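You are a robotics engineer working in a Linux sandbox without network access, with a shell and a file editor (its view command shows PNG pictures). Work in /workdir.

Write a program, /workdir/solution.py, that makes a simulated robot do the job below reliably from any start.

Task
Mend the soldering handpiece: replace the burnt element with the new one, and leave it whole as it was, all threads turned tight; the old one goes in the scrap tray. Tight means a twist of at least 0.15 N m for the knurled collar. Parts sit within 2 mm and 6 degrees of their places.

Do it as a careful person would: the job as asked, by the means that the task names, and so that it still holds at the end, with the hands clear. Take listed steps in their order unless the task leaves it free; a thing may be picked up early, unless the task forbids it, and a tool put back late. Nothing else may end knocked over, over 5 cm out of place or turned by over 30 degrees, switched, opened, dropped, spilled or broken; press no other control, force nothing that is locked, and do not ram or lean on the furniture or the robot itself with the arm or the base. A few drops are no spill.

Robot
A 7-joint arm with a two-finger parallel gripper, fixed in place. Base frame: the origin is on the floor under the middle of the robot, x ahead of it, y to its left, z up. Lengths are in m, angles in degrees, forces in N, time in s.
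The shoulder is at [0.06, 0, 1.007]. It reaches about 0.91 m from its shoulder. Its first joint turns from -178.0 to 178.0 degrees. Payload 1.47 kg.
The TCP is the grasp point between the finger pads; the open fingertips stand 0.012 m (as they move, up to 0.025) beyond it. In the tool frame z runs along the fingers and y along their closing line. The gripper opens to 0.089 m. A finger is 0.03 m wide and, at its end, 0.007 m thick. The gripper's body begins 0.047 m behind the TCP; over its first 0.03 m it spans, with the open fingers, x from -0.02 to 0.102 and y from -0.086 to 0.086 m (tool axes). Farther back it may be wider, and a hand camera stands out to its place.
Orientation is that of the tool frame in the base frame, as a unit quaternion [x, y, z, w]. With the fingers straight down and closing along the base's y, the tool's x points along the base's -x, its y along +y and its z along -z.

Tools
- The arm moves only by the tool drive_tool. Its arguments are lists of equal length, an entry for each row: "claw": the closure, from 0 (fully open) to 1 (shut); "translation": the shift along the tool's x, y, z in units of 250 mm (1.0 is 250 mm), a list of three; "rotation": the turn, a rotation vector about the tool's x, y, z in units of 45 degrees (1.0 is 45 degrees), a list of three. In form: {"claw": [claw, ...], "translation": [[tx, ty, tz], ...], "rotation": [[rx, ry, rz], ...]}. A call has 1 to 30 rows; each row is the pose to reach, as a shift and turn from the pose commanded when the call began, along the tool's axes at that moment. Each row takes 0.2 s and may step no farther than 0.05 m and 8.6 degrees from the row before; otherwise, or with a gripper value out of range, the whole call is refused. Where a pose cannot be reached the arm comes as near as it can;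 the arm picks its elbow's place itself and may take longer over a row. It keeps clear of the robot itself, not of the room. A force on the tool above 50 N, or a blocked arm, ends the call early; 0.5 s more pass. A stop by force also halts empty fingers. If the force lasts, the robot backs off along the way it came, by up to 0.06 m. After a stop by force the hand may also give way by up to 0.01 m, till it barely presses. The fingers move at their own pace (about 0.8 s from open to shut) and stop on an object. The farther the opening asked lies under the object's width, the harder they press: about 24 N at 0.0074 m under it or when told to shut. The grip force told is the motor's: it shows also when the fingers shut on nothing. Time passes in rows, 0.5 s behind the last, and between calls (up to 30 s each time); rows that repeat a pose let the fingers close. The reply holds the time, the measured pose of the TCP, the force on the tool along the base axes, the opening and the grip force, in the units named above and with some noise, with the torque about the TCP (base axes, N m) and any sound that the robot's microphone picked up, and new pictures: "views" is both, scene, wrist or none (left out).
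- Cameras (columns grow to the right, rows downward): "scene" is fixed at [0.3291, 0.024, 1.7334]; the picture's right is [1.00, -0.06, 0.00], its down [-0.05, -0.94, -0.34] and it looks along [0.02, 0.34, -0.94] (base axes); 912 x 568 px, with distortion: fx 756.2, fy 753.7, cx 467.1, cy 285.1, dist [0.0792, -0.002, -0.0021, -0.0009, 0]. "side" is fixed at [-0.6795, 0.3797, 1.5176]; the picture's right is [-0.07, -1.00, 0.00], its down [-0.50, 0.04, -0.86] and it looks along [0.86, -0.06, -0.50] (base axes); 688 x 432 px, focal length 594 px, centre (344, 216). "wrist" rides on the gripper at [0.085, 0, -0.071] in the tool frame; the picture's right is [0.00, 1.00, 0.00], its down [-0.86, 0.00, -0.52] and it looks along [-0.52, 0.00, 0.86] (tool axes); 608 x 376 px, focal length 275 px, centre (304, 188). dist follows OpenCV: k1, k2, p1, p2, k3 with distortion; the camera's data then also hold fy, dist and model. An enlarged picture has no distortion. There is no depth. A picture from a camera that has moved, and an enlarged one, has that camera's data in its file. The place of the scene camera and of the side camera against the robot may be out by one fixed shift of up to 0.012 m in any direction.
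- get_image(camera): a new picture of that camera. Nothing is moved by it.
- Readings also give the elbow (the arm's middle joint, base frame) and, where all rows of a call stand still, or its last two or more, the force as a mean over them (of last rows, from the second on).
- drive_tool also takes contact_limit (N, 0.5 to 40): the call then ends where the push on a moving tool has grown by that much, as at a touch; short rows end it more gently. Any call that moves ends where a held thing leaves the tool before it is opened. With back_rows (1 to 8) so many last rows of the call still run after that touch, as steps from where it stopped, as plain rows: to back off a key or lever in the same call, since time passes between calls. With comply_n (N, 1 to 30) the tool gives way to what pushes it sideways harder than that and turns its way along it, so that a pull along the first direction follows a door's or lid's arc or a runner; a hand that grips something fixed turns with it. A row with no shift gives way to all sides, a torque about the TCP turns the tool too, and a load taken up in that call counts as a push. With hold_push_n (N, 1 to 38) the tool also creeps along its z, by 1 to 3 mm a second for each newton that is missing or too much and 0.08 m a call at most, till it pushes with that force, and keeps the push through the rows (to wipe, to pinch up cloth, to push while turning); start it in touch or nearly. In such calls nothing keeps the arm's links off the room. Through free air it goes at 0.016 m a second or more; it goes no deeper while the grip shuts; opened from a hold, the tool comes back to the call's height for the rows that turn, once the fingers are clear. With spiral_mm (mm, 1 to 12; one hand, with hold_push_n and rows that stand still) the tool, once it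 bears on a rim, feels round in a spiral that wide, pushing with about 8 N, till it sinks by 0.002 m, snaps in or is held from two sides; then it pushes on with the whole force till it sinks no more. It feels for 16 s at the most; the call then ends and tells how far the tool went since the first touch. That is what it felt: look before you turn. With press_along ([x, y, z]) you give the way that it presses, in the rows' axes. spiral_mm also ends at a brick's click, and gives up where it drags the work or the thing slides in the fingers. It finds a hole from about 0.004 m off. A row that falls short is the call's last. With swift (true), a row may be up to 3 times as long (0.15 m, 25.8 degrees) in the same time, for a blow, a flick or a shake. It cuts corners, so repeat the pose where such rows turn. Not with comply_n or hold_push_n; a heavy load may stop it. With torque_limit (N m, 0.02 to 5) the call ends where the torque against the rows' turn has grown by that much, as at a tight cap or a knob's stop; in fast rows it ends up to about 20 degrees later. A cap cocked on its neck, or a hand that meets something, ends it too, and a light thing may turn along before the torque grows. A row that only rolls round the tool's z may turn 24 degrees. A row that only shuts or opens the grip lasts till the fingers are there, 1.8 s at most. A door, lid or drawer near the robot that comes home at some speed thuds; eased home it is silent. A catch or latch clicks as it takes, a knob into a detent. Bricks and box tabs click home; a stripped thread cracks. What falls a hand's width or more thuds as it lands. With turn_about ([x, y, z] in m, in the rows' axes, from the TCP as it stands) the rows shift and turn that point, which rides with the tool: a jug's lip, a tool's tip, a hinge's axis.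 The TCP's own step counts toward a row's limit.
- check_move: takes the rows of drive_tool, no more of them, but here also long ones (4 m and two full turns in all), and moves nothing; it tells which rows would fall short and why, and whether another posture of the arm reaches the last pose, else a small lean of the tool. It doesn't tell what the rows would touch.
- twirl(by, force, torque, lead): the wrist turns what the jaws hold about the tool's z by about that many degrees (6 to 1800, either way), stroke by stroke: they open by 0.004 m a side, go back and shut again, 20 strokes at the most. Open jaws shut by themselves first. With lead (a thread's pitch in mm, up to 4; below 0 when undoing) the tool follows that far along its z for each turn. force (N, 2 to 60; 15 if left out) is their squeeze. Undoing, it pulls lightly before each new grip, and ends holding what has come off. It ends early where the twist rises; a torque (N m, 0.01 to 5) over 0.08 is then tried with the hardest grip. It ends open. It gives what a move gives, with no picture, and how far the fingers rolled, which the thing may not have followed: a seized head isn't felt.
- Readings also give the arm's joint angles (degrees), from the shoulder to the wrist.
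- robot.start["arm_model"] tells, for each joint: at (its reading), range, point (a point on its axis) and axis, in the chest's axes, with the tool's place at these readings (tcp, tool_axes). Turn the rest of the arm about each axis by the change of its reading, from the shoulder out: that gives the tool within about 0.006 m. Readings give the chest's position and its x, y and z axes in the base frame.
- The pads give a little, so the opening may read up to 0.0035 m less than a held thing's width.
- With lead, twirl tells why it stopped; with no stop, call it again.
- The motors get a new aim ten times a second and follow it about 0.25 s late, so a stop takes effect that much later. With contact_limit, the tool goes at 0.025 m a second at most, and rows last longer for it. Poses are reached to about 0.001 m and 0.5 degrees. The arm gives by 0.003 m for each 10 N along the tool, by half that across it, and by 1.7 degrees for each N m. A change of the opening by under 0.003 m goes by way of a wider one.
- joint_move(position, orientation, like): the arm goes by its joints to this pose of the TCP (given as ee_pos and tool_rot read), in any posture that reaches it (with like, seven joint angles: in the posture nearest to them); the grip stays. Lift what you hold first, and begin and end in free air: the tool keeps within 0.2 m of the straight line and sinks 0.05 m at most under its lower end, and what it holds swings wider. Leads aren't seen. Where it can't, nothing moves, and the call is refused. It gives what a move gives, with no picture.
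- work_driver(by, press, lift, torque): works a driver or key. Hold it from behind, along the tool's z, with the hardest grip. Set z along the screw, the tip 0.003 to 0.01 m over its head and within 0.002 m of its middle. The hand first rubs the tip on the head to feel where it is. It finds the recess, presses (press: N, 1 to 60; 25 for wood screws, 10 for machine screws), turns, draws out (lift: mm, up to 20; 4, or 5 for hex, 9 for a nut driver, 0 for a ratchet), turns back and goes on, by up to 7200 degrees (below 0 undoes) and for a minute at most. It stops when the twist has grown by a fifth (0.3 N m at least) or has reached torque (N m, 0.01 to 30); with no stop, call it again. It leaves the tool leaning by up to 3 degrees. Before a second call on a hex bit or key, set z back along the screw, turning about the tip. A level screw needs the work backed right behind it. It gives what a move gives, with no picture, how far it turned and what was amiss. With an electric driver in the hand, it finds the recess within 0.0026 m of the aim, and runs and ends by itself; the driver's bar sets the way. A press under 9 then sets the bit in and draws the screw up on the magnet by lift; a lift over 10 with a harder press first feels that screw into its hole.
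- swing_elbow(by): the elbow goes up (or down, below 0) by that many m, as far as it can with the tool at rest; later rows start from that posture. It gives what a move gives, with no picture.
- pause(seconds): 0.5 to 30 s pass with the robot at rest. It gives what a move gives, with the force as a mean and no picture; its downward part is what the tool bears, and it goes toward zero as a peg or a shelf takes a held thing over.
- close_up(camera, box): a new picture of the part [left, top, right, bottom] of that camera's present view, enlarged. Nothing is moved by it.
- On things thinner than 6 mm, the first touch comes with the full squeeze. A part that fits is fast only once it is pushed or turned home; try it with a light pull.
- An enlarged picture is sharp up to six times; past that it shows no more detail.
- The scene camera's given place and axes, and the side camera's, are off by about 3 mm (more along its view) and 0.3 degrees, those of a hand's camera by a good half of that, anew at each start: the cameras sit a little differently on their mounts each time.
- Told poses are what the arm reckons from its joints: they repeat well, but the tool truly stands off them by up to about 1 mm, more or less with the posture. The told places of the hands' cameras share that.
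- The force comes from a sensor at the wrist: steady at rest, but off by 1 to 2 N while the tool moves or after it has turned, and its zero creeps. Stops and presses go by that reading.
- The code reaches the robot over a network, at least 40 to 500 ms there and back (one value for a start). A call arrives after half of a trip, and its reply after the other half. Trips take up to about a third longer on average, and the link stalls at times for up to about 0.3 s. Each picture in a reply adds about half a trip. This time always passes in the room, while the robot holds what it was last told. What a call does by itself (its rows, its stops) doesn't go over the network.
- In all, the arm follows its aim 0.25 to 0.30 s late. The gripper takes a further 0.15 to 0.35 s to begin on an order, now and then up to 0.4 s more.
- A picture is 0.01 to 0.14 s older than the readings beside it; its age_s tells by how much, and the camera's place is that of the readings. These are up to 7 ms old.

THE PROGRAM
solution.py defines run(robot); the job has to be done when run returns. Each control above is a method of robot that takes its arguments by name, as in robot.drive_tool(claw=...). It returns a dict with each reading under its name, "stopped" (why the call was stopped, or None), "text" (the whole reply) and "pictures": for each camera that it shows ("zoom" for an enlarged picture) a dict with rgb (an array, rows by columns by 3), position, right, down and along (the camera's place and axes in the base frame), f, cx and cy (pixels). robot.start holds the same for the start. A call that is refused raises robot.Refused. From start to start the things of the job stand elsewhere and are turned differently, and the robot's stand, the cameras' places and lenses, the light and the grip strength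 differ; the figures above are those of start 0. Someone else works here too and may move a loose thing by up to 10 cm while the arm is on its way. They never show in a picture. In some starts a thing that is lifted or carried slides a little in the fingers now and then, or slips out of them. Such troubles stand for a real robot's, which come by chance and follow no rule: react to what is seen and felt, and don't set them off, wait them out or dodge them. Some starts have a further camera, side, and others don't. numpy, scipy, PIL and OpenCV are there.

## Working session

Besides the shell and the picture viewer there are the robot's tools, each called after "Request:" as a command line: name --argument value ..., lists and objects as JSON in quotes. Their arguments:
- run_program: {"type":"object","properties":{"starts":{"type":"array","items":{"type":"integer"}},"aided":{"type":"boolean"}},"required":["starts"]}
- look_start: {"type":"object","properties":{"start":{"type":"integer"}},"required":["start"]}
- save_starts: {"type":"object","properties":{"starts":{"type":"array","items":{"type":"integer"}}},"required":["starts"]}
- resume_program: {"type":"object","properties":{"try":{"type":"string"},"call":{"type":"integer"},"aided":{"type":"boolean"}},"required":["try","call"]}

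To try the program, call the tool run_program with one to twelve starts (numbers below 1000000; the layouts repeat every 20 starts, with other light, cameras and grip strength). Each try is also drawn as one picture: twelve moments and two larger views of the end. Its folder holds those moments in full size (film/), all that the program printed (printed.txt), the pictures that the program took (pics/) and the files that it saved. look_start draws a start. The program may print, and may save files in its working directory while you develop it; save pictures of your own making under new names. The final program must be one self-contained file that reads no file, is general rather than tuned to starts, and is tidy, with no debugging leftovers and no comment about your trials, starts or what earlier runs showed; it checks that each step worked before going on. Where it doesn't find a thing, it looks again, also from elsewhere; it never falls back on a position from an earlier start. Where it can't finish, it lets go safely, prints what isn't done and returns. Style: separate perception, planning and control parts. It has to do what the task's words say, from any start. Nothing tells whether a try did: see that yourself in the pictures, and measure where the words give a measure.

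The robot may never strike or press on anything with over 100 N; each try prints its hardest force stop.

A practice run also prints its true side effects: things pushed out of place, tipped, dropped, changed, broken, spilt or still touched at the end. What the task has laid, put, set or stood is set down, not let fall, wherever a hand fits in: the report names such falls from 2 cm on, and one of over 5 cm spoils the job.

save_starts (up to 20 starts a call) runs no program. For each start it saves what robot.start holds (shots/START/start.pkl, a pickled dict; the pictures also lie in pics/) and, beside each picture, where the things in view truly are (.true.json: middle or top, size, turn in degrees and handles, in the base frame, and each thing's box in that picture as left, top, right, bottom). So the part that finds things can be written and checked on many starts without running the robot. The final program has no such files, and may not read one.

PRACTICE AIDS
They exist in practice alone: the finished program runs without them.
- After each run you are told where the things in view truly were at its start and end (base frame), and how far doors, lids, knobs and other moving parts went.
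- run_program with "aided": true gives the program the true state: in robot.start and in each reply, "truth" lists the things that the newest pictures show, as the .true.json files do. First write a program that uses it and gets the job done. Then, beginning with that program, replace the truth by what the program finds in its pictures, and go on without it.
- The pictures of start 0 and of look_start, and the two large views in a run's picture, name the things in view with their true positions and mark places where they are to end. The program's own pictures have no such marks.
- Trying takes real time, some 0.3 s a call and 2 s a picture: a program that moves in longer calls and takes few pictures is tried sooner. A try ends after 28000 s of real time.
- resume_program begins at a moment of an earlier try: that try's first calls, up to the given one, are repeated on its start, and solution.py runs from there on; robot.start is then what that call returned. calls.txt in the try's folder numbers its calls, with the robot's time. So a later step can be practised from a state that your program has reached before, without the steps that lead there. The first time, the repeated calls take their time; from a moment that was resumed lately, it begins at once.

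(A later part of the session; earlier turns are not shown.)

```bash
cd /workdir && cat src/d_plan.py
```

```text
# ----------------------------------------------------------------------------------------------
# Planning
# ----------------------------------------------------------------------------------------------

ROLLS = range(0, 360, 10)
LEVEL_WAYS = np.array([turn(UP, roll)[:, 0] for roll in ROLLS])
TURN_STEP = 8
HANDY_TILT = -12
FINGER_ROOM = 14 * MM
FLOOR_GAP = 1.2 * MM


def tool_axes(yaw, tilt):
    """Fingers down, the camera's side towards yaw; a tilt below 0 brings the camera on top."""
    return turn(UP, yaw) @ turn(EX, 180) @ turn(EY, -tilt)


def looking_at(point, yaw, tilt, distance):
    """The tool's pose whose camera has the point in view, beyond the fingertips."""
    axes = tool_axes(yaw, tilt)
    return Pose(point - axes @ (CAMERA_PLACE + distance * unit([-0.4, 0, 1])), axes)


def points_down(tool):
    return tool.axis[2] < -0.48 and abs(tool.R[2, 1]) < 0.12


def eased(count):
    """Fractions from 0 to 1 whose steps begin and end gently and stay under 1 / count."""
    f = np.linspace(0, 1, math.ceil(1.34 * count + 1e-9) + 1)
    return f - np.sin(2 * math.pi * f) / (6 * math.pi)


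def between(start, end, fraction):
    spin = Rotation.from_matrix(end.R @ start.R.T).as_rotvec()
    return Pose(start.p + fraction * (end.p - start.p),
                Rotation.from_rotvec(fraction * spin).as_matrix() @ start.R)


def straight(start, end, step, gently=False):
    """The poses of a straight move, from start on."""
    count = max(np.linalg.norm(end.p - start.p) / step, start.angle_to(end) / TURN_STEP)
    fractions = eased(count) if gently else np.linspace(0, 1, math.ceil(count + 1e-9) + 1)
    return [between(start, end, f) for f in fractions]


def helix(start, pivot, angle, rise):
    """The poses of a turn about the upright through pivot, from start on."""
    return [start.turned(turn(UP, f * angle), pivot).shifted(UP * f * rise)
            for f in np.linspace(0, 1, math.ceil(abs(angle) / TURN_STEP) + 1)]


def wobble(start, rise):
    """The poses of a rise that goes round in small circles, from start on."""
    heights = np.linspace(0, rise, math.ceil(rise / MM) + 1)
    return [start.shifted(UP * z + turn(UP, 40 * k) @ EX * 1.2 * MM) for k, z in enumerate(heights)]


class Kinematics:
    """The arm's joints, as the robot tells them."""

    EAGERNESS = np.array([1, 1, 0.3, 1, 1, 1, 1])
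    LEVER = 0.3

    def __init__(self, start):
        model = start['arm_model']
        chest = Pose(start['chest position'], np.transpose(start['chest axes']))
        self.points, self.axes = chest.apply(model['point']), unit(model['axis']) @ chest.R.T
        self.home, self.limits = np.array(model['at'], float), np.array(model['range'], float)
        self.tool = Pose(start['ee_pos'], Rotation.from_quat(start['tool_rot']).as_matrix())
        self.shoulder = self.points[0]

    def bearing(self, point):
        return heading(point - self.shoulder)

    def coordinates(self, tool):
        """Bearing, reach, height, yaw from outward and lean: the wrist can move evenly in these."""
        bearing = self.bearing(tool.p)
        axes = turn(UP, -bearing) @ tool.R
        lean = unit(np.cross(-UP, axes[:, 2])) * math.radians(angle_between(-UP, axes[:, 2]))
        yaw = heading(Rotation.from_rotvec(-lean).apply(axes[:, 0]))
        reach = level_distance(tool.p, self.shoulder)
        return np.array([bearing, reach, tool.p[2], yaw, *lean])

    def pose(self, bearing, reach, height, yaw, *lean):
        outward = turn(UP, bearing)
        return Pose(at_height(self.shoulder + reach * outward[:, 0], height),
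                    outward @ Rotation.from_rotvec(lean).as_matrix() @ tool_axes(yaw, 0))

    def swing(self, start, end, step):
        """The poses of a move round the robot, from start on, that keeps off the wrist's stop."""
        a, b = self.coordinates(start), self.coordinates(end)
        probes = [self.pose(*(a + f * (b - a))) for f in np.linspace(0, 1, 9)]
        count = 8 * max(max(np.linalg.norm(q.p - p.p) / step, p.angle_to(q) / (200 * step))
                        for p, q in zip(probes, probes[1:]))
        return [self.pose(*(a + f * (b - a))) for f in eased(count)]

    def errors_and_jacobians(self, joints, places, attitudes):
        R, shift, pivots, axes = np.eye(3)[None], np.zeros((len(joints), 3)), [], []
        for point, axis, angle in zip(self.points, self.axes, np.radians(joints - self.home).T):
            pivots.append(R @ point + shift)
            R = R @ Rotation.from_rotvec(angle[:, None] * axis).as_matrix()
            axes.append(R @ axis)
            shift = pivots[-1] - R @ point
        tcp = R @ self.tool.p + shift
        spin = Rotation.from_matrix(attitudes @ (R @ self.tool.R).transpose(0, 2, 1)).as_rotvec()
        columns = [np.hstack([np.cross(a, tcp - p), self.LEVER * a]) for p, a in zip(pivots, axes)]
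        return np.hstack([places - tcp, self.LEVER * spin]), np.stack(columns, -1) * self.EAGERNESS

    def strain(self, tools):
        """For each pose, how near it takes the arm to a stop or a dead point; inf if too far."""
        places, attitudes = np.array([t.p for t in tools]), np.array([t.R for t in tools])
        bearings, _, _, yaws, *_ = np.array([self.coordinates(t) for t in tools]).T
        joints = np.tile(self.home, (len(tools), 1))
        joints[:, 0] += (bearings - self.bearing(self.tool.p)) * self.axes[0, 2]
        joints[:, -1] += (yaws - self.coordinates(self.tool)[3]) * self.axes[-1, 2]
        for _ in range(16):
            errors, J = self.errors_and_jacobians(joints, places, attitudes)
            JT = J.transpose(0, 2, 1)
            steps = (JT @ np.linalg.solve(J @ JT + 2e-4 * np.eye(6), errors[..., None]))[..., 0]
            steps = np.degrees(steps) * self.EAGERNESS
            joints += steps / np.maximum(np.abs(steps).max(1, keepdims=True) / 15, 1)
        margin = np.minimum(joints - self.limits[:, 0], self.limits[:, 1] - joints)
        freedom = np.linalg.svd(J, compute_uv=False)[:, -1]
        strain = (3 * shortfall(margin, 40).sum(1) + 2.5 * shortfall(freedom, 0.09)
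                  + (joints[:, 4] / 90) ** 2 + (yaws / 150) ** 4)
        reached = (np.abs(errors).max(1) < MM) & (margin.min(1) > 12) & (np.abs(yaws) < 150)
        return np.where(reached, strain, np.inf)


def shortfall(values, enough):
    return np.maximum(1 - values / enough, 0) ** 2


class Hold:
    """A part in the hand: its pose in the tool frame, and the opening that lets it go."""

    def __init__(self, part, pose, opening):
        self.part, self.pose, self.opening = part, pose, opening

    @classmethod
    def taken(cls, part, pose, tool, opening):
        """The hold that comes of shutting the fingers, which centre and square the part."""
        axis = unit((pose.axis @ tool.R) * [1, 0, 1])
        middle = tool.local(pose.apply(UP * part.grip.mean())) * [1, 0, 1]
        axes = np.column_stack([np.cross(EY, axis), EY, axis])
        return cls(part, Pose(middle - axis * part.grip.mean(), axes), opening)

    def bite(self):
        """How long a stretch of the part's grip lies between the pads."""
        heights = np.arange(*self.part.grip, 0.5 * MM)
        x, _, z = self.pose.apply(heights[:, None] * UP).T
        return 0.5 * MM * np.sum((np.abs(x) < 14 * MM) & (z < FINGERTIP[2]))

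    def boxes(self):
        shape = self.part.shape
        ends = np.linspace(0, shape.length, 5)[:, None] * UP
        beads = self.pose.apply(np.stack([ends[:-1], ends[1:]], 1))
        spread = shape.radius * np.sqrt(1 - np.minimum(self.pose.axis ** 2, 1))
        return np.stack([beads.min(1) - spread, beads.max(1) + spread], 1)


class Post:
    """A place where a part stands upright.

    The part begins to go on with its foot entry higher, and may end up to sink lower.
    """

    def __init__(self, foot, entry, sink=0.0):
        self.foot, self.entry, self.sink = foot, entry, sink

    def tools(self, hold, scene):
        tools = [Pose(self.foot).spun(roll) @ hold.pose.inverse() for roll in ROLLS]
        rises = [too_low(tool, hold.opening, hold.part.width, scene) for tool in tools]
        return [tool.shifted(UP * min(rise, 0.6 * self.entry)) for tool, rise in zip(tools, rises)]

    def is_under(self, pose):
        return level_distance(pose.p, self.foot) < 5 * MM and angle_between(pose.axis, UP) < 15

    def holds(self, _, pose):
        return self.is_under(pose) and pose.p[2] < self.foot[2] + 3.5 * MM

    def settled(self, pose):
        """Where a part that was seen at about this pose must be, if the post holds it."""
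        return Pose(self.foot + UP * np.clip(pose.p[2] - self.foot[2], -self.sink, 0))

    def guesses(self, part):
        """The part at depths from just on to fully home."""
        heights = np.linspace(0, self.entry, int(self.entry / (20 * MM)) + 2)
        return [part.at(Pose(self.foot + UP * height)) for height in heights]


class Bed:
    """A level place, as large as the tray, where a part lies with its axis in one of the ways."""

    entry = 0.0

    def __init__(self, pose, ways):
        self.pose, self.ways = pose, ways

    def tools(self, hold, scene):
        spot = at_height(self.pose.p, scene.floor(self.pose.p))
        poses = [hold.part.lying(spot, way).spun(roll) for way in self.ways for roll in (0, 180)]
        tools = filter(points_down, (pose @ hold.pose.inverse() for pose in poses))
        return [tool.shifted(UP * too_low(tool, hold.opening, hold.part.width, scene))
                for tool in tools]

    def holds(self, part, pose):
        ends = self.pose.local(pose.apply([ORIGIN, UP * part.length]))
        return TRAY.covers(ends).all() and ends[:, 2].max() < TRAY.high[2]


def too_low(tool, opening, shut, scene):
    """By how much the fingers have to rise to close clear of the surface under them."""
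    pads = np.concatenate([finger_boxes(opening)[::4], finger_boxes(shut)[::4]])
    corners = tool.apply(box_corners(pads))
    return max((scene.floor(corners) - corners[..., 2]).max() + FLOOR_GAP, 0.0)


class Planner:
    """Chooses poses and routes that the arm reaches easily and that keep the hand clear."""

    def __init__(self, kinematics, scene):
        self.kinematics, self.scene = kinematics, scene

    # Sites: each gives a part's place as the things stand now.

    def seat(self, part):
        """The part's place on the handpiece; the collar's is on top of its thread."""
        sink = THREAD_LENGTH if part is COLLAR else 0.0
        height = part.seat + sink
        return Post(self.scene.base.p + UP * height, part.mouth - height, sink)

    def peg(self, part):
        return Post(self.scene.rest.pose.apply(PEG_PLACES[part.peg]), PEGS[part.peg].length)

    def scrap(self, _):
        return Bed(self.scene.tray.pose, LEVEL_WAYS)

    def spare(self, part):
        """A bare spot of the bench, from which a leaning hand can take the part again."""
        spots = self.scene.base.p + np.vstack([LEVEL_WAYS * reach for reach in (0.11, 0.14)])
        things = np.vstack([self.scene.clutter, self.scene.obstacles()])
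        spot = max(spots, key=lambda spot: level_distance(things, spot).min())
        opening = part.width + FINGER_ROOM
        tools = [self.gripping(part, part.lying(spot, way), 180, -45, opening) for way in LEVEL_WAYS]
        costs = self.costs(tools, opening, rise=0.1)
        return Bed(Pose(spot), LEVEL_WAYS[costs <= costs.min() + 1])

    def posts(self, part, near):
        """The posts that are made for the part, the one nearest to the point first."""
        posts = [self.seat(part)] + ([] if part.peg is None else [self.peg(part)])
        return sorted(posts, key=lambda post: level_distance(post.foot, near))

    # Clearance and ease of poses.

    def gaps(self, tools, opening, hold=None):
        """For each pose, the clearance of each box of the fingers, the hand and the held part."""
        own = np.concatenate([finger_boxes(opening), HAND_BOXES])
        boxes = np.concatenate([own, hold.boxes()]) if hold else own
        middles, halves = boxes.mean(1)[:, None], (boxes[:, 1] - boxes[:, 0])[:, None] / 2
        low, high = boxes.min((0, 1)) - 0.04, boxes.max((0, 1)) + 0.04
        obstacles, gaps = self.scene.obstacles(), []
        for tool in tools:
            near = tool.local(obstacles)
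            near = near[((near > low) & (near < high)).all(1)]
            outside = np.maximum(np.abs(near - middles) - halves, 0)
            gaps.append(np.sqrt((outside ** 2).sum(-1).min(1, initial=0.04 ** 2)))
        corners = np.array([tool.apply(box_corners(own)) for tool in tools])
        gaps = np.array(gaps)
        gaps[:, :len(own)] = np.minimum(gaps[:, :len(own)],
                                        (corners[..., 2] - self.scene.floor(corners)).min(-1))
        return gaps

    def costs(self, tools, opening, hold=None, rise=0.0):
        """What speaks against each pose, and against the same rise higher; inf rules it out."""
        if not tools:
            return np.array([np.inf])
        gaps = self.gaps(tools, opening, hold)
        body = np.isin(np.arange(gaps.shape[1]) - len(finger_boxes(0)), range(len(HAND_BOXES)))
        costs = (2 * shortfall(gaps, np.where(body, 30 * MM, 6 * MM)).sum(1)
                 + 10 * shortfall(gaps[:, body], 12 * MM).sum(1))
        costs[(gaps < np.where(body, 2 * MM, 0.6 * MM)).any(1)] = np.inf
        strain = self.kinematics.strain(tools + [tool.shifted(UP * rise) for tool in tools])
        leans = np.array([angle_between(tool.axis, -UP) for tool in tools])
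        return costs + strain.reshape(2, -1).max(0) + (leans / 50) ** 4

    def cheapest(self, tools, costs, now):
        if not np.isfinite(costs.min()):
            raise Trouble('there is no room for the hand')
        yaws = np.array([self.kinematics.coordinates(tool)[3] for tool in (now, *tools)])
        return tools[np.argmin(costs + np.abs(yaws[1:] - yaws[0]) / 400)]

    def headroom(self, point):
        """How far something has to rise from the point to be clear of everything near it."""
        obstacles = self.scene.obstacles()
        top = obstacles[level_distance(obstacles, point) < 0.05, 2].max(initial=0)
        return max(top + 0.02, self.scene.bench + 0.12, point[2]) - point[2]

    def overlap(self, part, pose):
        """How far the part has to rise to come off whatever it stands on."""
        obstacles = self.scene.obstacles()
        near = level_distance(obstacles, pose.p) < part.radius + 8 * MM
        return obstacles[near, 2].max(initial=pose.p[2]) - pose.p[2] + 12 * MM

    # Looking.

    def viewpoint(self, points, now, opening, seen_from):
        """A pose for a close look at the points, well apart from the eyes they were seen from."""
        middle = points.mean(0)
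        x, y, z = now.local(middle)
        if not seen_from and abs(x) < 0.05 and abs(y) < 0.015 and 0.05 < z < 0.16:
            return now
        nearest = max(0.2, 0.16 + np.linalg.norm(points - middle, axis=1).max())
        for farther, apart, bearable in ((0, 45, 2), (0.07, 35, 2), (0.14, 25, 3), (0.14, 10, 9)):
            tools = [looking_at(middle, yaw, tilt, nearest + farther)
                     for yaw in ROLLS[::2] for tilt in (-35, -15, 10, 30)]
            tools = [tool for tool, gaps in zip(tools, self.gaps(tools, opening))
                     if gaps.min() > 18 * MM and self.sees(tool, middle, seen_from, apart)]
            costs = self.costs(tools, opening)
            if costs.min() < bearable:
                break
        return self.cheapest(tools, costs, now)

    def sees(self, tool, point, seen_from, apart):
        eye = tool.apply(CAMERA_PLACE)
        before = point + unit(eye - point) * 25 * MM
        return (all(angle_between(eye - point, other - point) >= apart for other in seen_from)
                and not any(thing.hides(before[None], eye)[0] for thing in self.scene.solids()))

    # Taking and placing.

    def gripping(self, part, pose, roll, pitch, opening):
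        """The tool's pose for one way of taking the part, as deep as the surface below allows."""
        axes = Pose.along(ORIGIN, pose.axis).R @ tool_axes(roll, pitch)
        standing = abs(pose.axis[2]) > 0.8
        tips = pose.apply(UP * part.grip[int(abs(pitch) > 90)]) - UP * (0 if standing else 7 * MM)
        tool = Pose(tips - axes @ FINGERTIP, axes)
        way = UP + standing * 3 * axes[2, 0] * axes[:, 0]
        return tool.shifted(way / way[2] * too_low(tool, opening, part.width, self.scene))

    def placings(self, hold, goal):
        """The tool's poses at which the held part is at the goal, and their costs."""
        tools = goal.tools(hold, self.scene)
        if isinstance(goal, Bed):
            return tools, self.costs(tools, hold.opening, hold, rise=0.12)
        return tools, self.costs(tools, hold.opening, rise=self.headroom(goal.foot))

    def placing(self, hold, goal, now):
        return self.cheapest(*self.placings(hold, goal), now)

    def grasp(self, part, goal, opening):
        """The best pose for taking the part so that it can reach the goal, or None."""
        pose = self.scene.poses[part]
        frame = Pose.along(ORIGIN, pose.axis)
        best, choice, rise = np.inf, None, self.headroom(pose.p)
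        for pitch in sorted(range(-132, 133, 6), key=lambda p: abs(p - HANDY_TILT)):
            awkward = abs(pitch - HANDY_TILT) / 40
            if awkward >= best:
                break
            rolls = [r for r in ROLLS if points_down(frame @ Pose(ORIGIN, tool_axes(r, pitch)))]
            tools = [self.gripping(part, pose, roll, pitch, opening) for roll in rolls]
            costs = self.costs(tools, opening, rise=rise)
            if awkward + costs.min() >= best:
                continue
            hold = Hold.taken(part, pose, tools[costs.argmin()], opening)
            if hold.bite() < 3 * MM:
                continue
            total = (awkward + costs.min() + self.placings(hold, goal)[1].min()
                     + 6 * shortfall(hold.bite(), 9 * MM))
            if total < best:
                best, choice = total, tools[costs.argmin()]
        return choice

    def transfer(self, part, site):
        """Where the part can go next on its way to the site, and the opening for it; or None."""
        for target in (site, self.spare):
            for opening in (part.width + FINGER_ROOM, part.width + FINGER_ROOM / 2):
                if self.grasp(part, target(part), opening):
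                    return target, opening
        return None

    def nudging(self, part):
        """A pose, and the width there, for taking a hemmed-in part with the fingers' edges."""
        thing, choices = part.at(self.scene.poses[part]), []
        for yaw, offset in itertools.product(range(0, 360, 90), (-12 * MM, 12 * MM)):
            axes = tool_axes(heading(thing.pose.axis) + yaw, 0)
            width = np.ptp(thing.skin() @ axes[:, 1])
            tool = Pose(thing.centre + axes @ (EX * offset - FINGERTIP / 2), axes)
            tool = tool.shifted(UP * too_low(tool, width + FINGER_ROOM / 2, width, self.scene))
            reaches = tool.apply(UP * finger_boxes(width)[0, 1, 2])[2] < thing.centre[2]
            cost = self.costs([tool], width + FINGER_ROOM / 2, rise=0.1)[0] if reaches else np.inf
            choices.append((cost, tool, width))
        cost, tool, width = min(choices, key=lambda choice: choice[0])
        if not np.isfinite(cost):
            raise Trouble(f'there is no room to take the {part.name}')
        return tool, width

    def stroke(self, opening):
        """Where a stroke that undoes the collar best begins, and how far it can turn."""
        pose, choices = Pose(at_height(self.scene.base.p, self.scene.poses[COLLAR].p[2])), []
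        for pitch in (-30, -35):
            tools = [self.gripping(COLLAR, pose, roll, pitch, opening) for roll in ROLLS]
            costs = np.tile(self.costs(tools, opening, rise=self.headroom(pose.p)), 2)
            choices += [(costs[k:k + sweep // ROLLS.step + 1].max() - sweep / 30, tool, sweep)
                        for k, tool in enumerate(tools) for sweep in (140, 100, 60)]
        cost, tool, sweep = min(choices, key=lambda choice: choice[0])
        if not np.isfinite(cost):
            raise Trouble('there is no room to turn the collar')
        return tool, sweep

    # Routes.

    def aloft(self, tool, opening, hold, height=0.1):
        """The pose, raised until the hand and what it holds are that height over the bench."""
        boxes = [finger_boxes(opening), HAND_BOXES] + ([hold.boxes()] if hold else [])
        lowest = tool.apply(box_corners(np.concatenate(boxes)))[..., 2].min()
        return tool.shifted(UP * max(self.scene.bench + height - lowest, 0))

    def route(self, start, end, opening, hold):
        """The poses of the lowest way up, across and down that passes well clear of everything."""
        for height in np.arange(0.1, 0.3, 0.015):
            first, last = (self.aloft(tool, opening, hold, height) for tool in (start, end))
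            if self.gaps(self.kinematics.swing(first, last, 0.02), opening, hold).min() > 15 * MM:
                break
        step = 0.025 if hold else 0.04
        return (straight(start, first, step, gently=True)
                + self.kinematics.swing(first, last, step)[1:]
                + straight(last, end, 0.7 * step, gently=True)[1:])
```

```bash
cd /workdir && sed -n 1,275p src/f_job.py
```

```text
# ----------------------------------------------------------------------------------------------
# The job
# ----------------------------------------------------------------------------------------------

ATTEMPTS = 8
TIGHT = 0.15
HOVER = 20 * MM


class Scout:
    """Carries the camera about and keeps the scene up to date."""

    def __init__(self, arm, camera, kinematics):
        self.arm, self.camera, self.kinematics = arm, camera, kinematics
        self.scene = self.planner = None
        self.first_views, self.first_parts = [], []

    def travel(self, tool):
        arm = self.arm
        if tool is not arm.aim:
            arm.follow(self.planner.route(arm.aim, tool, arm.width, arm.hold))

    # The first survey.

    def survey(self):
        """Find the handpiece, the rest with the new element, the tray and the leaflet."""
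        self.set_base(self.search_handpiece())
        self.set_base(self.measure_handpiece())
        self.find_surroundings()

    def set_base(self, base):
        self.scene = Scene(base)
        self.planner = Planner(self.kinematics, self.scene)

    def look_down(self, bearing, reach):
        """Point the camera straight down at that reach, from the height where the hand began."""
        kinematics = self.kinematics
        height = max(kinematics.tool.p[2], kinematics.shoulder[2] + 0.08)
        place = kinematics.pose(bearing, np.clip(reach - 0.11, 0.3, 0.62), height, 0, *ORIGIN).p
        self.arm.follow(kinematics.swing(self.arm.aim, Pose(place, tool_axes(bearing, -30)), 0.04))

    def lookouts(self):
        """The picture from where the hand began, then more from all round there."""
        yield self.camera.first
        ahead = self.kinematics.bearing(self.kinematics.tool.p)
        for aside, reach in itertools.product((0, -30, 30, -70, 70), (0.5, 0.7)):
            self.look_down(ahead + aside, reach)
            yield self.camera.wide()

    def search_handpiece(self):
        """Roughly the handpiece's foot; the red tray leads to the bench and tells its height."""
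        for rim in map(spot_tray, self.lookouts()):
            if rim is None:
                continue
            reach = level_distance(rim, self.kinematics.shoulder)
            self.look_down(self.kinematics.bearing(rim), reach + 0.04)
            view = self.camera.wide()
            rim = spot_tray(view)
            tray = None if rim is None else find_tray(view, rim[2] - TRAY.high[2], doubt=0.1)
            guesses = spot_holders(view, tray.pose.p[2]) if tray else []
            for guess in guesses:
                views = []
                for aside in (-12, 12):
                    self.look_down(self.kinematics.bearing(guess.centre) + aside, reach - 0.04)
                    views.append(self.camera.zoom(guess.skin(), 0.04))
                found = best_fit(views, [guess], shifts(*np.eye(3) * 0.025), least=0.5)
                if found:
                    return found.pose
        raise Trouble('the handpiece was not found')

    def measure_handpiece(self):
        """Sight the handpiece from all round, which also shows how the camera sits on the hand."""
        guess, views, sightings = self.scene.handpiece(), [], []
        outward = self.kinematics.bearing(guess.centre)
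        for yaw, tilt in ((0, -20), (75, -15), (125, 25), (-75, -15), (-125, 25)):
            tool = looking_at(guess.centre + UP * 0.03, outward + yaw, tilt, 0.2)
            if not np.isfinite(self.planner.costs([tool], self.arm.width)[0]):
                continue
            self.travel(tool)
            view = self.camera.zoom(guess.skin(), 8 * MM)
            found = best_fit([view], [guess], shifts(*np.eye(3) * 8 * MM))
            if found:
                views.append(view)
                sightings.append(found.centre)
        if len(views) < 3:
            raise Trouble('the handpiece did not show from close by')
        centre, self.camera.mount = calibrate(views, sightings)
        return guess.pose.shifted(centre - guess.centre)

    def overviews(self):
        """Pictures of the bench from above, always from the same places round the handpiece."""
        outward = self.kinematics.bearing(self.scene.base.p)
        for offset in ((0, 0), (0.03, 0.17), (-0.1, 0.1), (-0.1, -0.1), (0.03, -0.17)):
            middle = self.scene.base.p + turn(UP, outward)[:, :2] @ offset
            tool = looking_at(middle, outward, -25, 0.38)
            if np.isfinite(self.kinematics.strain([tool])[0]):
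                self.travel(tool)
                yield self.camera.wide()

    def find_surroundings(self):
        scene, views = self.scene, list(self.overviews())
        outward = self.kinematics.bearing(scene.base.p)
        leaflets = (find_leaflet(view, scene.base.p, outward) for view in views)
        scene.leaflet = next(filter(None, leaflets), None)
        scene.clutter = find_clutter(views[0], scene.bench)
        holders = [Thing(HOLDER, scene.base.spun(angle)) for angle in range(0, 180, 30)]
        scene.holder = best_fit(views, holders, turns(18, UP), [scene.handpiece()], least=0)
        scene.tray = clearest(views, find_tray, scene.bench)
        plate = clearest(views, find_plate, scene.bench)
        if not scene.tray or not plate:
            raise Trouble('the tray or the rest was not found')
        for angle in (0, 180):
            scene.rest = Thing(REST, plate.pose.spun(angle))
            scene.suspected = [NEW.at(Pose(plate.pose.apply(end))) for end in PEG_PLACES[::3]]
            if self.find_on_post(NEW, self.planner.peg(NEW)):
                self.first_views, self.first_parts, scene.suspected = views, scene.parts(), []
                return
        raise Trouble('the new element was not found')

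    # Keeping track of the loose things.

    def misses_something(self):
        """Whether a look from here shows that the rest or the tray is not where it was."""
        scene, view = self.scene, self.camera.wide()
        return any(is_gone(view, thing, scene.solids(thing) + self.held())
                   for thing in (scene.rest, scene.tray))

    def resurvey(self):
        """Find the rest and the tray anew; True if one of them has been moved."""
        scene, views, moved = self.scene, list(self.overviews()), False
        for thing, finder in ((scene.rest, find_plate), (scene.tray, find_tray)):
            found = clearest(views, finder, scene.bench)
            if found and scene.move(thing, found.pose) > 5 * MM:
                moved = True
        return moved

    def approach(self, plan, height):
        """Go to that height over the pose that plan() gives, planning anew if things have moved."""
        doubtful = True
        for _ in range(ATTEMPTS):
            tool = plan()
            hover = tool.shifted(UP * height)
            self.travel(self.planner.aloft(hover, self.arm.width, self.arm.hold))
            if not (doubtful and self.misses_something()):
                self.arm.feel(hover.p - self.arm.aim.p, force=4)
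                return tool
            doubtful = self.resurvey()
        raise Trouble('the things on the bench do not stay put')

    # Finding a part.

    def locate(self, part):
        """Find the part: where it was last known, on one of its posts, or where it has fallen."""
        scene = self.scene
        last = scene.poses.pop(part, None)
        posts = self.planner.posts(part, (last or scene.base).p)
        scene.suspected = [guess for post in posts for guess in post.guesses(part)]
        loose = last and not posts[0].is_under(last)
        if not (loose and self.find_lying(part, last)
                or any(self.find_on_post(part, post) for post in posts)
                or self.search_bench(part)):
            raise Trouble(f'the {part.name} was not found')
        scene.suspected = []

    def examine(self, part, guesses, reach, angle):
        """Look for the part near the guesses; note it once two looks from different sides agree."""
        points = np.vstack([guess.skin() for guess in guesses])
        others, eyes, first, first_eye = self.scene.solids(part), [], None, None
        while len(eyes) < (4 if first else 2):
            self.travel(self.planner.viewpoint(points, self.arm.aim, self.arm.width, eyes))
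            view = self.camera.zoom(points, reach + 4 * MM)
            eyes.append(view.eye)
            second = first and depth_fit(view, first, first_eye, others)
            if second:
                self.scene.poses[part] = second.pose
                return True
            found = free_fit(view, guesses, reach, angle, others)
            if found:
                first, first_eye = found, view.eye
                doubt = unit(found.centre - view.eye) * 12 * MM
                points = np.vstack([found.skin() - doubt, found.skin() + doubt])
        return False

    def find_on_post(self, part, post):
        if not self.examine(part, post.guesses(part), 4 * MM, 6):
            return False
        if post.holds(part, self.scene.poses[part]):
            self.scene.poses[part] = post.settled(self.scene.poses[part])
        return True

    def find_lying(self, part, pose):
        return self.examine(part, [part.at(pose)], 18 * MM, 20)

    def search_bench(self, part):
        """Look over the bench for what has changed since the first survey."""
        scene = self.scene
        self.arm.open(WIDE_OPEN)
        for before, view in zip(self.first_views, self.overviews()):
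            likely = []
            for spot in spot_stray(view, before, part, scene.bench, self.first_parts + scene.parts()):
                guesses = resting_ways(part, Pose(at_height(spot.p, scene.floor(spot.p)), spot.R))
                zoom = self.camera.zoom(guesses[0].skin(), 25 * MM)
                likely.append(free_fit(zoom, guesses, 18 * MM, 20, scene.solids()))
            if any(self.find_lying(part, thing.pose) for thing in filter(None, likely)):
                return True
        return False

    # Last looks before the fingers or a part touch something.

    def held(self):
        hold = self.arm.hold
        return [hold.part.at(self.arm.pose @ hold.pose)] if hold else []

    def sight_part(self, part):
        """Note the part's pose as seen from just above it."""
        guess = part.at(self.scene.poses[part])
        view = self.camera.zoom(guess.skin(), 6 * MM)
        moves = shifts(EX * 4 * MM, EY * 4 * MM)
        choices = [moves, moves + turns(5, *guess.pose.R.T[:2])]
        found = plainest_fit(view, guess, choices, self.scene.solids(part))
        if not found:
            raise Trouble(f'the {part.name} is not where it was')
        self.scene.poses[part] = found.pose

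    def sight_hold(self):
        """See whether the held part has slid or swivelled between the fingers."""
        hold, tool = self.arm.hold, self.arm.pose
        guess = Thing([(hold.part.shape, ORIGIN)], tool @ hold.pose, UP * hold.part.grip.mean())
        view = self.camera.zoom(guess.skin(), 14 * MM)
        x, y, z = guess.pose.R.T
        choices = [shifts(x * MM, y * MM),
                   shifts(x * MM, y * MM, z * 12 * MM) + turns(6, y),
                   shifts(x * 8 * MM, y * MM, z * 25 * MM) + turns(20, y)]
        found = plainest_fit(view, guess, choices)
        if found:
            hold.pose = tool.inverse() @ found.pose

    def sight_peg(self, part):
        """The foot of the part's peg as seen from just above it, or None."""
        scene = self.scene
        views = [self.camera.wide(), self.camera.zoom(self.planner.peg(part).foot[None], 35 * MM)]
        others = scene.solids(scene.rest) + self.held()
        found = best_fit(views, [scene.rest], on_bench(4 * MM, 2), others, least=0.5)
        if not found:
            return None
        scene.move(scene.rest, found.pose)
        return self.planner.peg(part).foot

    def sight_handpiece(self):
        """The handpiece's foot as seen from just above it."""
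        guess = self.scene.handpiece()
        view = self.camera.zoom(guess.skin(), 4 * MM)
        found = best_fit([view], [guess], shifts(EX * 2 * MM, EY * 2 * MM), self.held())
        return (found or guess).pose.p

    def bit_came_along(self):
        """Whether the element shows bare under the lifted barrel."""
        bit, element = (part.at(Pose(self.planner.seat(part).foot)) for part in (BIT, NEW))
        view = self.camera.zoom(bit.skin(), 15 * MM)
        freedoms = shifts(EX * 3 * MM, EY * 3 * MM) + turns(4, EX, EY)
        return (fit([view], element, freedoms, self.held())[1]
                > fit([view], bit, freedoms, self.held())[1])


class Mender:
    """The steps of the job."""

    def __init__(self, robot):
        self.arm = Arm(robot)
        self.scout = Scout(self.arm, Camera(robot, self.arm), Kinematics(robot.start))

    @property
    def scene(self):
```

```bash
cd /workdir && sed -n 276,600p src/f_job.py
```

```text
        return self.scout.scene

    @property
    def planner(self):
        return self.scout.planner

    def steps(self):
        """The job, as (words, action, the part that it concerns)."""
        return [('find the things', lambda _: self.scout.survey(), None),
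                ('take the collar off', self.park, COLLAR),
                ('take the barrel off', self.park, BARREL),
                ('take the bit off', self.park, BIT),
                ('lay the burnt element in the scrap tray', self.discard, OLD),
                ('put the new element in', self.fit_on, NEW),
                ('push the new element home', self.push_home, NEW),
                ('put the bit on', self.fit_on, BIT),
                ('put the barrel on', self.fit_on, BARREL),
                ('screw the collar tight', self.screw_on, COLLAR),
                ('check the scrap tray', self.check_scrap, OLD)]

    def mend(self):
        steps = self.steps()
        while steps and self.persist(*steps[0][1:]):
            steps.pop(0)
        if steps:
            print(f"Not done: {'; '.join(words for words, _, _ in steps)}.")
        else:
            print('The handpiece is mended.')
        self.free_hand()

    def persist(self, action, part):
        """Do the action; after trouble, free the hand, see how things stand and try again."""
        for attempt in range(ATTEMPTS):
            try:
                if attempt and part:
                    self.scout.resurvey()
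                    self.scout.locate(part)
                action(part)
                return True
            except Trouble as trouble:
                print(f'Trouble: {trouble}.')
                self.free_hand()
        return False

    def park(self, part):
        self.bring(part, self.planner.peg)

    def discard(self, part):
        self.bring(part, self.planner.scrap)

    def fit_on(self, part):
        self.bring(part, self.planner.seat)

    def push_home(self, part):
        """Push the part in until it withstands a light pull."""
        arm = self.arm
        self.fit_on(part)
        self.take(part, self.planner.seat, part.width + FINGER_ROOM)
        arm.feel(-UP * 10 * MM, force=10, step=MM)
        fast = not arm.feel(UP * 3 * MM, force=1.5, step=0.3 * MM)
        arm.feel(-UP * 10 * MM, force=10, step=MM)
        arm.release()
        self.rise()
        if not fast:
            raise Trouble(f'the {part.name} gave way to a light pull')

    def screw_on(self, part):
        self.fit_on(part)
        self.screw_collar()
        self.scout.locate(part)
        if self.scene.poses[part].p[2] > self.scene.bench + part.seat + 3 * MM:
            self.unscrew_collar()
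            self.lift(part)
            self.place(part, self.planner.seat)
            raise Trouble('the collar got tight before it was down')

    def check_scrap(self, part):
        self.scout.resurvey()
        self.scout.locate(part)
        self.discard(part)

    # Moving a part.

    def bring(self, part, site):
        """Move the part until it is seen at the site, by way of the bench if it lies badly."""
        for _ in range(5):
            if site(part).holds(part, self.scene.poses[part]):
                return
            transfer = self.planner.transfer(part, site)
            if not transfer:
                self.nudge(part)
            else:
                if part is COLLAR and self.scene.is_fitted(part):
                    self.unscrew_collar()
                else:
                    self.take(part, *transfer)
                self.lift(part)
                self.place(part, transfer[0])
            self.scout.locate(part)
        raise Trouble(f'the {part.name} does not get to its place')

    def take(self, part, site, opening):
        def plan():
            tool = self.planner.grasp(part, site(part), opening)
            if not tool:
                raise Trouble(f'there is no room to take the {part.name}')
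            return tool

        self.arm.open(opening)
        self.reach_for(part, plan)
        self.arm.grip(Hold.taken(part, self.scene.poses[part], self.arm.pose, opening))

    def nudge(self, part):
        """Draw a part away from what it lies against."""
        arm = self.arm
        width = self.planner.nudging(part)[1]
        arm.open(width + FINGER_ROOM / 2)
        self.reach_for(part, lambda: self.planner.nudging(part)[0])
        arm.open(width - 4 * MM)
        arm.feel(unit(level(arm.aim.p - part.at(self.scene.poses[part]).centre)) * 0.025, force=3)
        arm.open(width + FINGER_ROOM / 2)
        self.rise()

    def reach_for(self, part, plan):
        """Bring the open fingers round the part, at the pose that plan() gives."""
        poses, grip = self.scene.poses, UP * part.grip.mean()
        tool = self.scout.approach(plan, self.planner.headroom(poses[part].apply(UP * part.grip[0])))
        planned = poses[part].apply(grip)
        self.scout.sight_part(part)
        self.reach_down(tool.shifted(level(poses[part].apply(grip) - planned)))

    def reach_down(self, tool):
        arm = self.arm
        arm.go(Pose(at_height(tool.p, arm.aim.p[2]), tool.R))
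        arm.feel(tool.p - arm.aim.p, force=4)
        if not arm.near(tool, 3 * MM, 3):
            raise Trouble('the fingers met something on their way down')

    def lift(self, part):
        """Raise the gripped part off what it stands on, a short stretch at a time."""
        arm, start = self.arm, self.arm.aim
        over_bit = part is BARREL and self.scene.is_fitted(part)
        pose = self.scene.poses.pop(part)
        rise = self.planner.overlap(part, pose)
        path = wobble(start, rise) if over_bit else straight(start, start.shifted(UP * rise), 4 * MM)
        for first in range(0, len(path), 7):
            if not arm.drive(path[first:first + 7], contact_limit=20):
                self.scene.poses[part] = pose
                raise Trouble(f'the {part.name} does not come off')
        if over_bit and self.scout.bit_came_along():
            self.insert(start, rise)
            self.scene.poses[part] = pose
            raise Trouble('the bit came along in the barrel')

    def place(self, part, site):
        """Carry the held part to the site, set it down there and let go."""
        arm, hold = self.arm, self.arm.hold
        for _ in range(4):
            self.scout.sight_hold()
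            tool = self.scout.approach(lambda: self.planner.placing(hold, site(part), arm.aim),
                                       site(part).entry + HOVER)
            if self.lower(part, site, tool @ hold.pose):
                self.scene.poses[part] = arm.pose @ arm.release().pose
                self.rise()
                return
            self.scout.resurvey()
        raise Trouble(f'the {part.name} does not go on')

    def lower(self, part, site, aimed):
        """Lower the held part to the pose aimed at, as the last looks correct it; True if there."""
        if isinstance(site(part), Bed):
            self.arm.feel(aimed.p - (self.arm.aim @ self.arm.hold.pose).p, force=2, step=2 * MM)
            return True
        self.scout.sight_hold()
        on_peg = site == self.planner.peg
        foot = self.scout.sight_peg(part) if on_peg else self.scout.sight_handpiece()
        if foot is None:
            return False
        tool = Pose(at_height(foot, aimed.p[2]), aimed.R) @ self.arm.hold.pose.inverse()
        return self.insert(tool, site(part).entry)

    def insert(self, tool, entry):
        """Lower the held part onto its post, feeling round if it catches; True if it went on."""
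        arm = self.arm
        arm.go(tool.shifted(UP * (entry + 6 * MM)))
        for _ in range(6):
            before = arm.pose.p[2]
            arm.feel(UP * (tool.p[2] - arm.aim.p[2] - 4 * MM), force=3, step=2 * MM)
            if arm.pose.p[2] < tool.p[2] + 3.5 * MM:
                return True
            if arm.pose.p[2] > before - MM:
                arm.feel_for_hole()
        arm.feel(UP * (tool.p[2] + entry + HOVER - arm.aim.p[2]), force=20)
        return False

    def rise(self, more=0.0):
        """Draw the open fingers up, clear of what stands under them."""
        arm = self.arm
        arm.go(arm.aim.shifted(UP * max(self.planner.headroom(arm.aim.apply(FINGERTIP)), more)))

    def free_hand(self):
        """Set down whatever is between the fingers, and raise the hand over everything."""
        arm = self.arm
        if not self.scene:
            return
        with contextlib.suppress(Trouble):
            if arm.hold and arm.hold.part not in self.scene.poses:
                self.place(arm.hold.part, self.planner.spare)
        with contextlib.suppress(Trouble):
            arm.hold = None
            if arm.opening == 0 and arm.width > 2 * MM:
                arm.feel(UP * (self.scene.bench - arm.aim.p[2]), force=3)
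            arm.open(arm.width + FINGER_ROOM / 2)
            self.rise(self.scene.bench + 0.3 - arm.aim.p[2])

    # The collar's thread.

    def reach_collar(self, turned_back):
        """Bring the fingers round the collar; the pose there, a stroke's angle, and the hold."""
        opening = COLLAR.width + FINGER_ROOM
        pose = self.scene.poses[COLLAR]
        tool, sweep = self.planner.stroke(opening)
        tool = tool.turned(turn(UP, sweep * turned_back), self.scene.base.p)
        self.arm.open(opening)
        self.scout.approach(lambda: tool, self.planner.headroom(pose.p))
        self.reach_down(tool)
        return tool, sweep, Hold.taken(COLLAR, pose, tool, opening)

    def unscrew_collar(self):
        """Undo the collar stroke by stroke until it follows a light pull."""
        arm, pivot = self.arm, self.scene.base.p
        tool, sweep, hold = self.reach_collar(turned_back=False)
        lead = THREAD_PITCH * sweep / 360
        for _ in range(math.ceil(1.7 * THREAD_LENGTH / lead)):
            stroke = helix(tool, pivot, sweep, lead)
            arm.grip(hold)
            if not arm.drive(stroke):
                raise Trouble('the collar does not turn')
            if self.follows_pull():
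                return
            arm.release()
            arm.follow(helix(stroke[-1], pivot, -sweep, 0))
            tool = tool.shifted(UP * lead)
        raise Trouble('the collar does not come off its thread')

    def follows_pull(self):
        arm = self.arm
        start = arm.pose.p[2]
        for pull in (2.5 * MM, 5 * MM):
            arm.drive([arm.aim.shifted(UP * 2.5 * MM)] * 2)
            if arm.pose.p[2] - start < 0.7 * pull:
                return False
        return True

    def screw_collar(self):
        """Run the collar down its thread stroke by stroke, and turn it tight."""
        arm, pivot = self.arm, self.scene.base.p
        tool, sweep, hold = self.reach_collar(turned_back=True)
        lead = THREAD_PITCH * sweep / 360
        lowest = tool.p[2] - (self.scene.poses[COLLAR].p[2] - self.scene.bench - COLLAR.seat)
        for _ in range(math.ceil(1.7 * THREAD_LENGTH / lead)):
            arm.grip(hold)
            stopped = not arm.drive(helix(tool, pivot, -sweep, -lead - 0.5 * MM), torque_limit=0.2)
            twist = self.tighten() if stopped else 0.0
            arm.release()
            if stopped and twist - arm.twist(pivot) > 1.4 * TIGHT:
                self.rise()
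                return
            tool = Pose(at_height(tool.p, max(tool.p[2] - lead, lowest)), tool.R)
            back = (heading(tool.R[:, 1]) - heading(arm.aim.R[:, 1]) + 30) % 360 - 30
            arm.follow(helix(tool, pivot, -back, 0)[::-1])
        raise Trouble('the collar does not get tight')

    def tighten(self):
        """Turn on in small steps until the twist is well over the measure; the twist reached."""
        arm, pivot = self.arm, self.scene.base.p
        twists = [0.0]
        for _ in range(16):
            arm.drive(helix(arm.aim, pivot, -2, 0))
            twists.append(arm.twist(pivot))
            if min(twists[-2:]) > 1.7 * TIGHT:
                break
        return min(twists[-2:])


def run(robot):
    Mender(robot).mend()
```

```bash
cd /workdir && cat dev/hook.py dev/build.sh dev/dig.py dev/lg.sh dev/show.py dev/tl.py
```

```text
# ---- development hooks (not part of the final program) ----
import pickle, time, traceback, builtins, sys
np.set_printoptions(precision=2, suppress=True, linewidth=200)
_log = open('log.txt', 'w')
_S = dict(n=0, calls=0, truth={}, t=0, robot=None)
def L(*a): builtins.print('[%d %.0fs]' % (_S['calls'], _S['t']), *a, file=_log, flush=True)
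def print(*a): L('PRINT', *a); builtins.print(*a)
_TN = {'new element': 'new element', 'burnt element': 'burnt element', 'soldering bit': 'copper soldering bit', 'barrel': 'steel barrel', 'collar': 'knurled collar'}
_PARTS = [NEW, OLD, BIT, BARREL, COLLAR]
def _caller(skip=()):
    f = sys._getframe(2); names = []
    while f and len(names) < 2:
        n = f.f_code.co_name
        if n not in ('<listcomp>', '<lambda>', 'best_fit', 'plainest_fit', 'send', 'drive', 'follow', 'w', 'view', '<genexpr>'): names.append(n)
        f = f.f_back
    return '<'.join(names)
class _Proxy:
    def __init__(s, r): s._r = r; s.start = r.start; s.Refused = r.Refused
    def __getattr__(s, name):
        def w(**kw):
            if 'before' in _S: _S['before'](name, kw)
            o = getattr(s._r, name)(**kw); _S['calls'] += 1; _S['t'] = o.get('time_s', _S['t'])
            if o.get('truth'): _S['truth'] = {t['name']: t for t in o['truth']}
            if 'ee_pos' in o and name not in ('get_image', 'close_up'):
                R = Rotation.from_quat(o['tool_rot']).as_matrix(); tip = np.array(o['ee_pos']) + R @ FINGERTIP
                heard = [l for l in o['text'].split('\n') if 'heard' in l or 'short' in l or 'sank' in l or 'spiral' in l]
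                L('  ', _caller(), len(kw.get('claw', [])), 'tip', np.round(tip * 1000, 1), 'F', o['contact_force'], 'Mz', o['moment'][2], 'w', o['width'], 'q', np.round(o['joint angles']).astype(int), (o['stopped'] or '')[:90], *heard)
            return o
        return w
_view0 = View.__init__
def _view(self, picture, tool, opening, mount):
    _view0(self, picture, tool, opening, mount); _S['n'] += 1; self.n = _S['n']
    P = {k: v for k, v in picture.items() if k != 'rgb'}; P['png'] = cv2.imencode('.png', self.rgb)[1]
    P.update(ee=(tool.p, tool.R), opening=opening, mount=mount, truth=_S['truth'], who=_caller())
    pickle.dump(P, open('v%03d.pkl' % self.n, 'wb'))
View.__init__ = _view
def _name(thing):
    if len(thing.pieces) == 1:
        for p in _PARTS:
            if thing.pieces[0][0] is p.shape: return p.name
    s = thing.pieces[0][0]
    if s is HANDLE: return 'hp:' + ','.join(p.name for p in _PARTS if any(p.shape is q for q, _ in thing.pieces))
    return 'tray' if s is TRAY else ('plate' if len(thing.pieces) == 1 else 'rest') if s is PLATE else 'holder'
_fits = []
_fit0 = fit
def fit(views, thing, freedoms, others=()):
    t0 = time.process_time(); found, share = _fit0(views, thing, freedoms, others)
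    name = _name(thing); t = _S['truth'].get(_TN.get(name))
    err = '' if not t else 'TRUTH err %s tilt %s' % ((found.centre - t['centre']) * 1000, t['tilt'])
    L('FIT#%d' % len(_fits), _caller(), name, [v.n for v in views], 'share %.2f' % share, 'at', found.pose.p * 1000, 'moved', (found.centre - thing.centre) * 1000, '%.1fdeg' % found.pose.angle_to(thing.pose), 'tilt %.1f' % angle_between(found.pose.axis, UP), err, '%.1fs' % (time.process_time() - t0))
    D = lambda t: (_name(t), t.pose.p, t.pose.R)
    _fits.append(dict(views=[v.n for v in views], guess=D(thing), found=D(found), share=share, others=[D(o) for o in others], freedoms=freedoms, who=_caller(), truth=t))
    return found, share
_cal0 = calibrate
def calibrate(views, sightings):
    c, m = _cal0(views, sightings); L('CAL', c * 1000, 'mount', m * 1000)
    for v, p in zip(views, sightings): L('   resid', (p + v.tool.R @ (m - v.mount) - c) @ v.axes.T * 1000)
    return c, m
def _trace(cls, name):
    f = getattr(cls, name)
    def w(self, *a, **k):
        L('>>', name, *[getattr(x, 'name', None) or getattr(x, '__name__', '') for x in a]); _S[cls.__name__] = self
        return f(self, *a, **k)
    setattr(cls, name, w)
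for _n in ('bring', 'take', 'nudge', 'lift', 'place', 'free_hand', 'unscrew_collar', 'screw_collar', 'tighten', 'push_home'):
    if hasattr(Mender, _n): _trace(Mender, _n)
for _n in ('locate', 'resurvey', 'search_bench'): _trace(Scout, _n)
_tw0 = Arm.twist
def _tw(self, pivot):
    t = _tw0(self, pivot); L('twist %.3f' % t); return t
Arm.twist = _tw
_run0 = run
def run(robot):
    _S['robot'] = _Proxy(robot)
    try:
        _run0(_S['robot'])
        if 'after' in _S: _S['after']()
    except Exception:
        L(traceback.format_exc()); builtins.print(traceback.format_exc()[-600:])
    finally:
        pickle.dump(_fits, open('fits.pkl', 'wb')); L('cpu', time.process_time())
#!/bin/bash
# build.sh [extra dev files]
cd /workdir && cat src/*.py "$@" > solution.py && python3 -m py_compile solution.py && wc -l solution.py
# dig.py RUNPREFIX : one-line digest per step
import sys,glob,re
for run in sorted(glob.glob('/workdir/runs/'+sys.argv[1]+'*')):
    out=[];last=None
    for l in open(run+'/log.txt'):
        m=re.match(r'\[(\d+) (\d+)s\] (.*)',l)
        if not m:
            if l.strip(): out.append('\n   '+l.rstrip())
            continue
        c,t,x=m.groups()
        if x.startswith('>>'):
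            w=x.split()
            if w[1] in('bring',): out.append('\n  @%s %s:'%(c,' '.join(w[2:])))
            elif w[1] in('resurvey','search_bench','nudge','free_hand','push_home','screw_collar'): out.append('%s@%s'%(w[1].upper(),c))
            elif w[-1]=='spare': out.append('SPARE')
        elif x.startswith('PRINT'): out.append('\n  !! @%s %s'%(c,x[6:]))
        elif x.startswith('FIT'):
            k=re.match(r'FIT#(\d+) (\S+) (.*?) (\[[\d, ]*\]) share (\S+)',x); n,who,name,v,sh=k.groups(); who=who.split('<')[0]
            if who in('find_tray','find_plate','find_surroundings'): continue
            key=(who,v,name); tag={'free_fit':'f','depth_fit':'d','sight_part':'P','sight_hold':'H','sight_peg':'G','sight_handpiece':'S','bit_came_along':'B','search_handpiece':'s','measure_handpiece':'m'}.get(who,who)
            sh=int(float(sh)*100+.5)
            if last and last[0]==key: sh=max(sh,last[1]); out.pop()
            out.append('%s%d'%(tag,sh)); last=(key,sh); continue
        elif x.startswith('twist'): out.append('t'+x[6:-1].lstrip('0'))
        elif x.startswith('cpu'): out.append('%ss cpu%d'%(t,float(x[4:])))
        else:
            if 'feel_for_hole' in x: out.append('SPIRAL@'+c)
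            h=re.search(r'heard: (\w+)',x)
            if h: out.append('<%s>'%h.group(1))
            if 'fell short' in x or 'falls short' in x: out.append('SHORT@'+c)
        last=None
    print(run.split('/')[-1],' '.join(out))
#!/bin/bash
# lg.sh RUN from to
awk -F'[][ ]' -v a=$2 -v b=$3 '($2>=a && $2<=b)' /workdir/runs/$1*/log.txt | sed "${Q:-s/ q \[[^]]*\]//}; s/the force on the tool changed by as much as was asked.*/touch/; s/; the commanded.*//; s/  */ /g" | cut -c1-${W:-200}
# show.py run fitnumbers... (vN for a plain view)
exec(open('/workdir/dev/tl.py').read())
import os
run=glob.glob('/workdir/runs/'+sys.argv[1]+'*')[0]; F=loadfits(run); ims=[]
for a in sys.argv[2:]:
    if a[0]=='v': v=loadview(run,int(a[1:])); ims.append(overlay(v,[],a+' '+v.who)); continue
    f=F[int(a)]
    for n in f['views']: ims.append(overlay(loadview(run,n),[mkthing(f['found'])],'#%s v%d %s %s %.2f'%(a,n,f['who'],f['found'][0][:14],f['share']),[mkthing(o) for o in f['others']]))
montage(ims,int(os.environ.get('C',3)),sc=float(os.environ.get('SC',1)))
import sys, pickle, glob, time, json
for f in sorted(glob.glob('/workdir/src/*.py')): exec(compile(open(f).read(), f, 'exec'))
np.set_printoptions(precision=2, suppress=True, linewidth=200)
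def oldview(f, opening, mount=np.zeros(3)):
    P = pickle.load(open(f, 'rb')); v = View(P, Pose(*P['ee']), opening, mount); v.truth = {t['name']: t for t in P['truth'] or []}; return v
def overlay(view, things, text='', others=(), g=0.7):
    im = (255 * (view.rgb[:, :, ::-1] / 255.) ** g).astype(np.uint8).copy()
    cs, _ = cv2.findContours(view.clear, cv2.RETR_LIST, cv2.CHAIN_APPROX_NONE); cv2.drawContours(im, cs, -1, (160, 90, 0), 1)
    for t in things:
        o = Outline(view, t, (), others)
        if len(o.pixels) == 0: continue
        w = o.edge_offsets()[1]
        for p, k in zip(o.pixels, w): cv2.circle(im, tuple((p * 16).round().astype(int)), 12, (0, 255, 0) if k else (0, 0, 255), -1, cv2.LINE_AA, 4)
    cv2.putText(im, text, (3, 14), 0, .5, (0, 255, 255), 1)
    return im
def montage(ims, cols=3, out='/workdir/m.png', sc=1):
    ims = [cv2.resize(i, (int(608 * sc), int(376 * sc)), interpolation=cv2.INTER_AREA) for i in ims]
    while len(ims) % cols: ims.append(ims[0] * 0)
    cv2.imwrite(out, np.vstack([np.hstack(ims[i:i + cols]) for i in range(0, len(ims), cols)]))
TN = {NEW: 'new element', OLD: 'burnt element', BIT: 'copper soldering bit', BARREL: 'steel barrel', COLLAR: 'knurled collar'}
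def loadview(run, n):
    P = pickle.load(open(f'{run}/v{n:03d}.pkl', 'rb')); P['rgb'] = cv2.imdecode(P['png'], 1)
    v = View(P, Pose(*P['ee']), P['opening'], P['mount']); v.truth = P['truth']; v.n = n; v.who = P['who']; return v
PARTS = {p.name: p for p in (NEW, OLD, BIT, BARREL, COLLAR)}
def mkthing(d):
    n, pose = d[0], Pose(d[1], d[2])
    if n in PARTS: return PARTS[n].at(pose)
    if n.startswith('hp:'): return handpiece_at(pose, [PARTS[k] for k in n[3:].split(',') if k])
    return Thing({'tray': [(TRAY, ORIGIN)], 'plate': [(PLATE, ORIGIN)], 'rest': REST, 'holder': HOLDER}[n], pose)
def loadfits(run): return pickle.load(open(run + '/fits.pkl', 'rb'))
```

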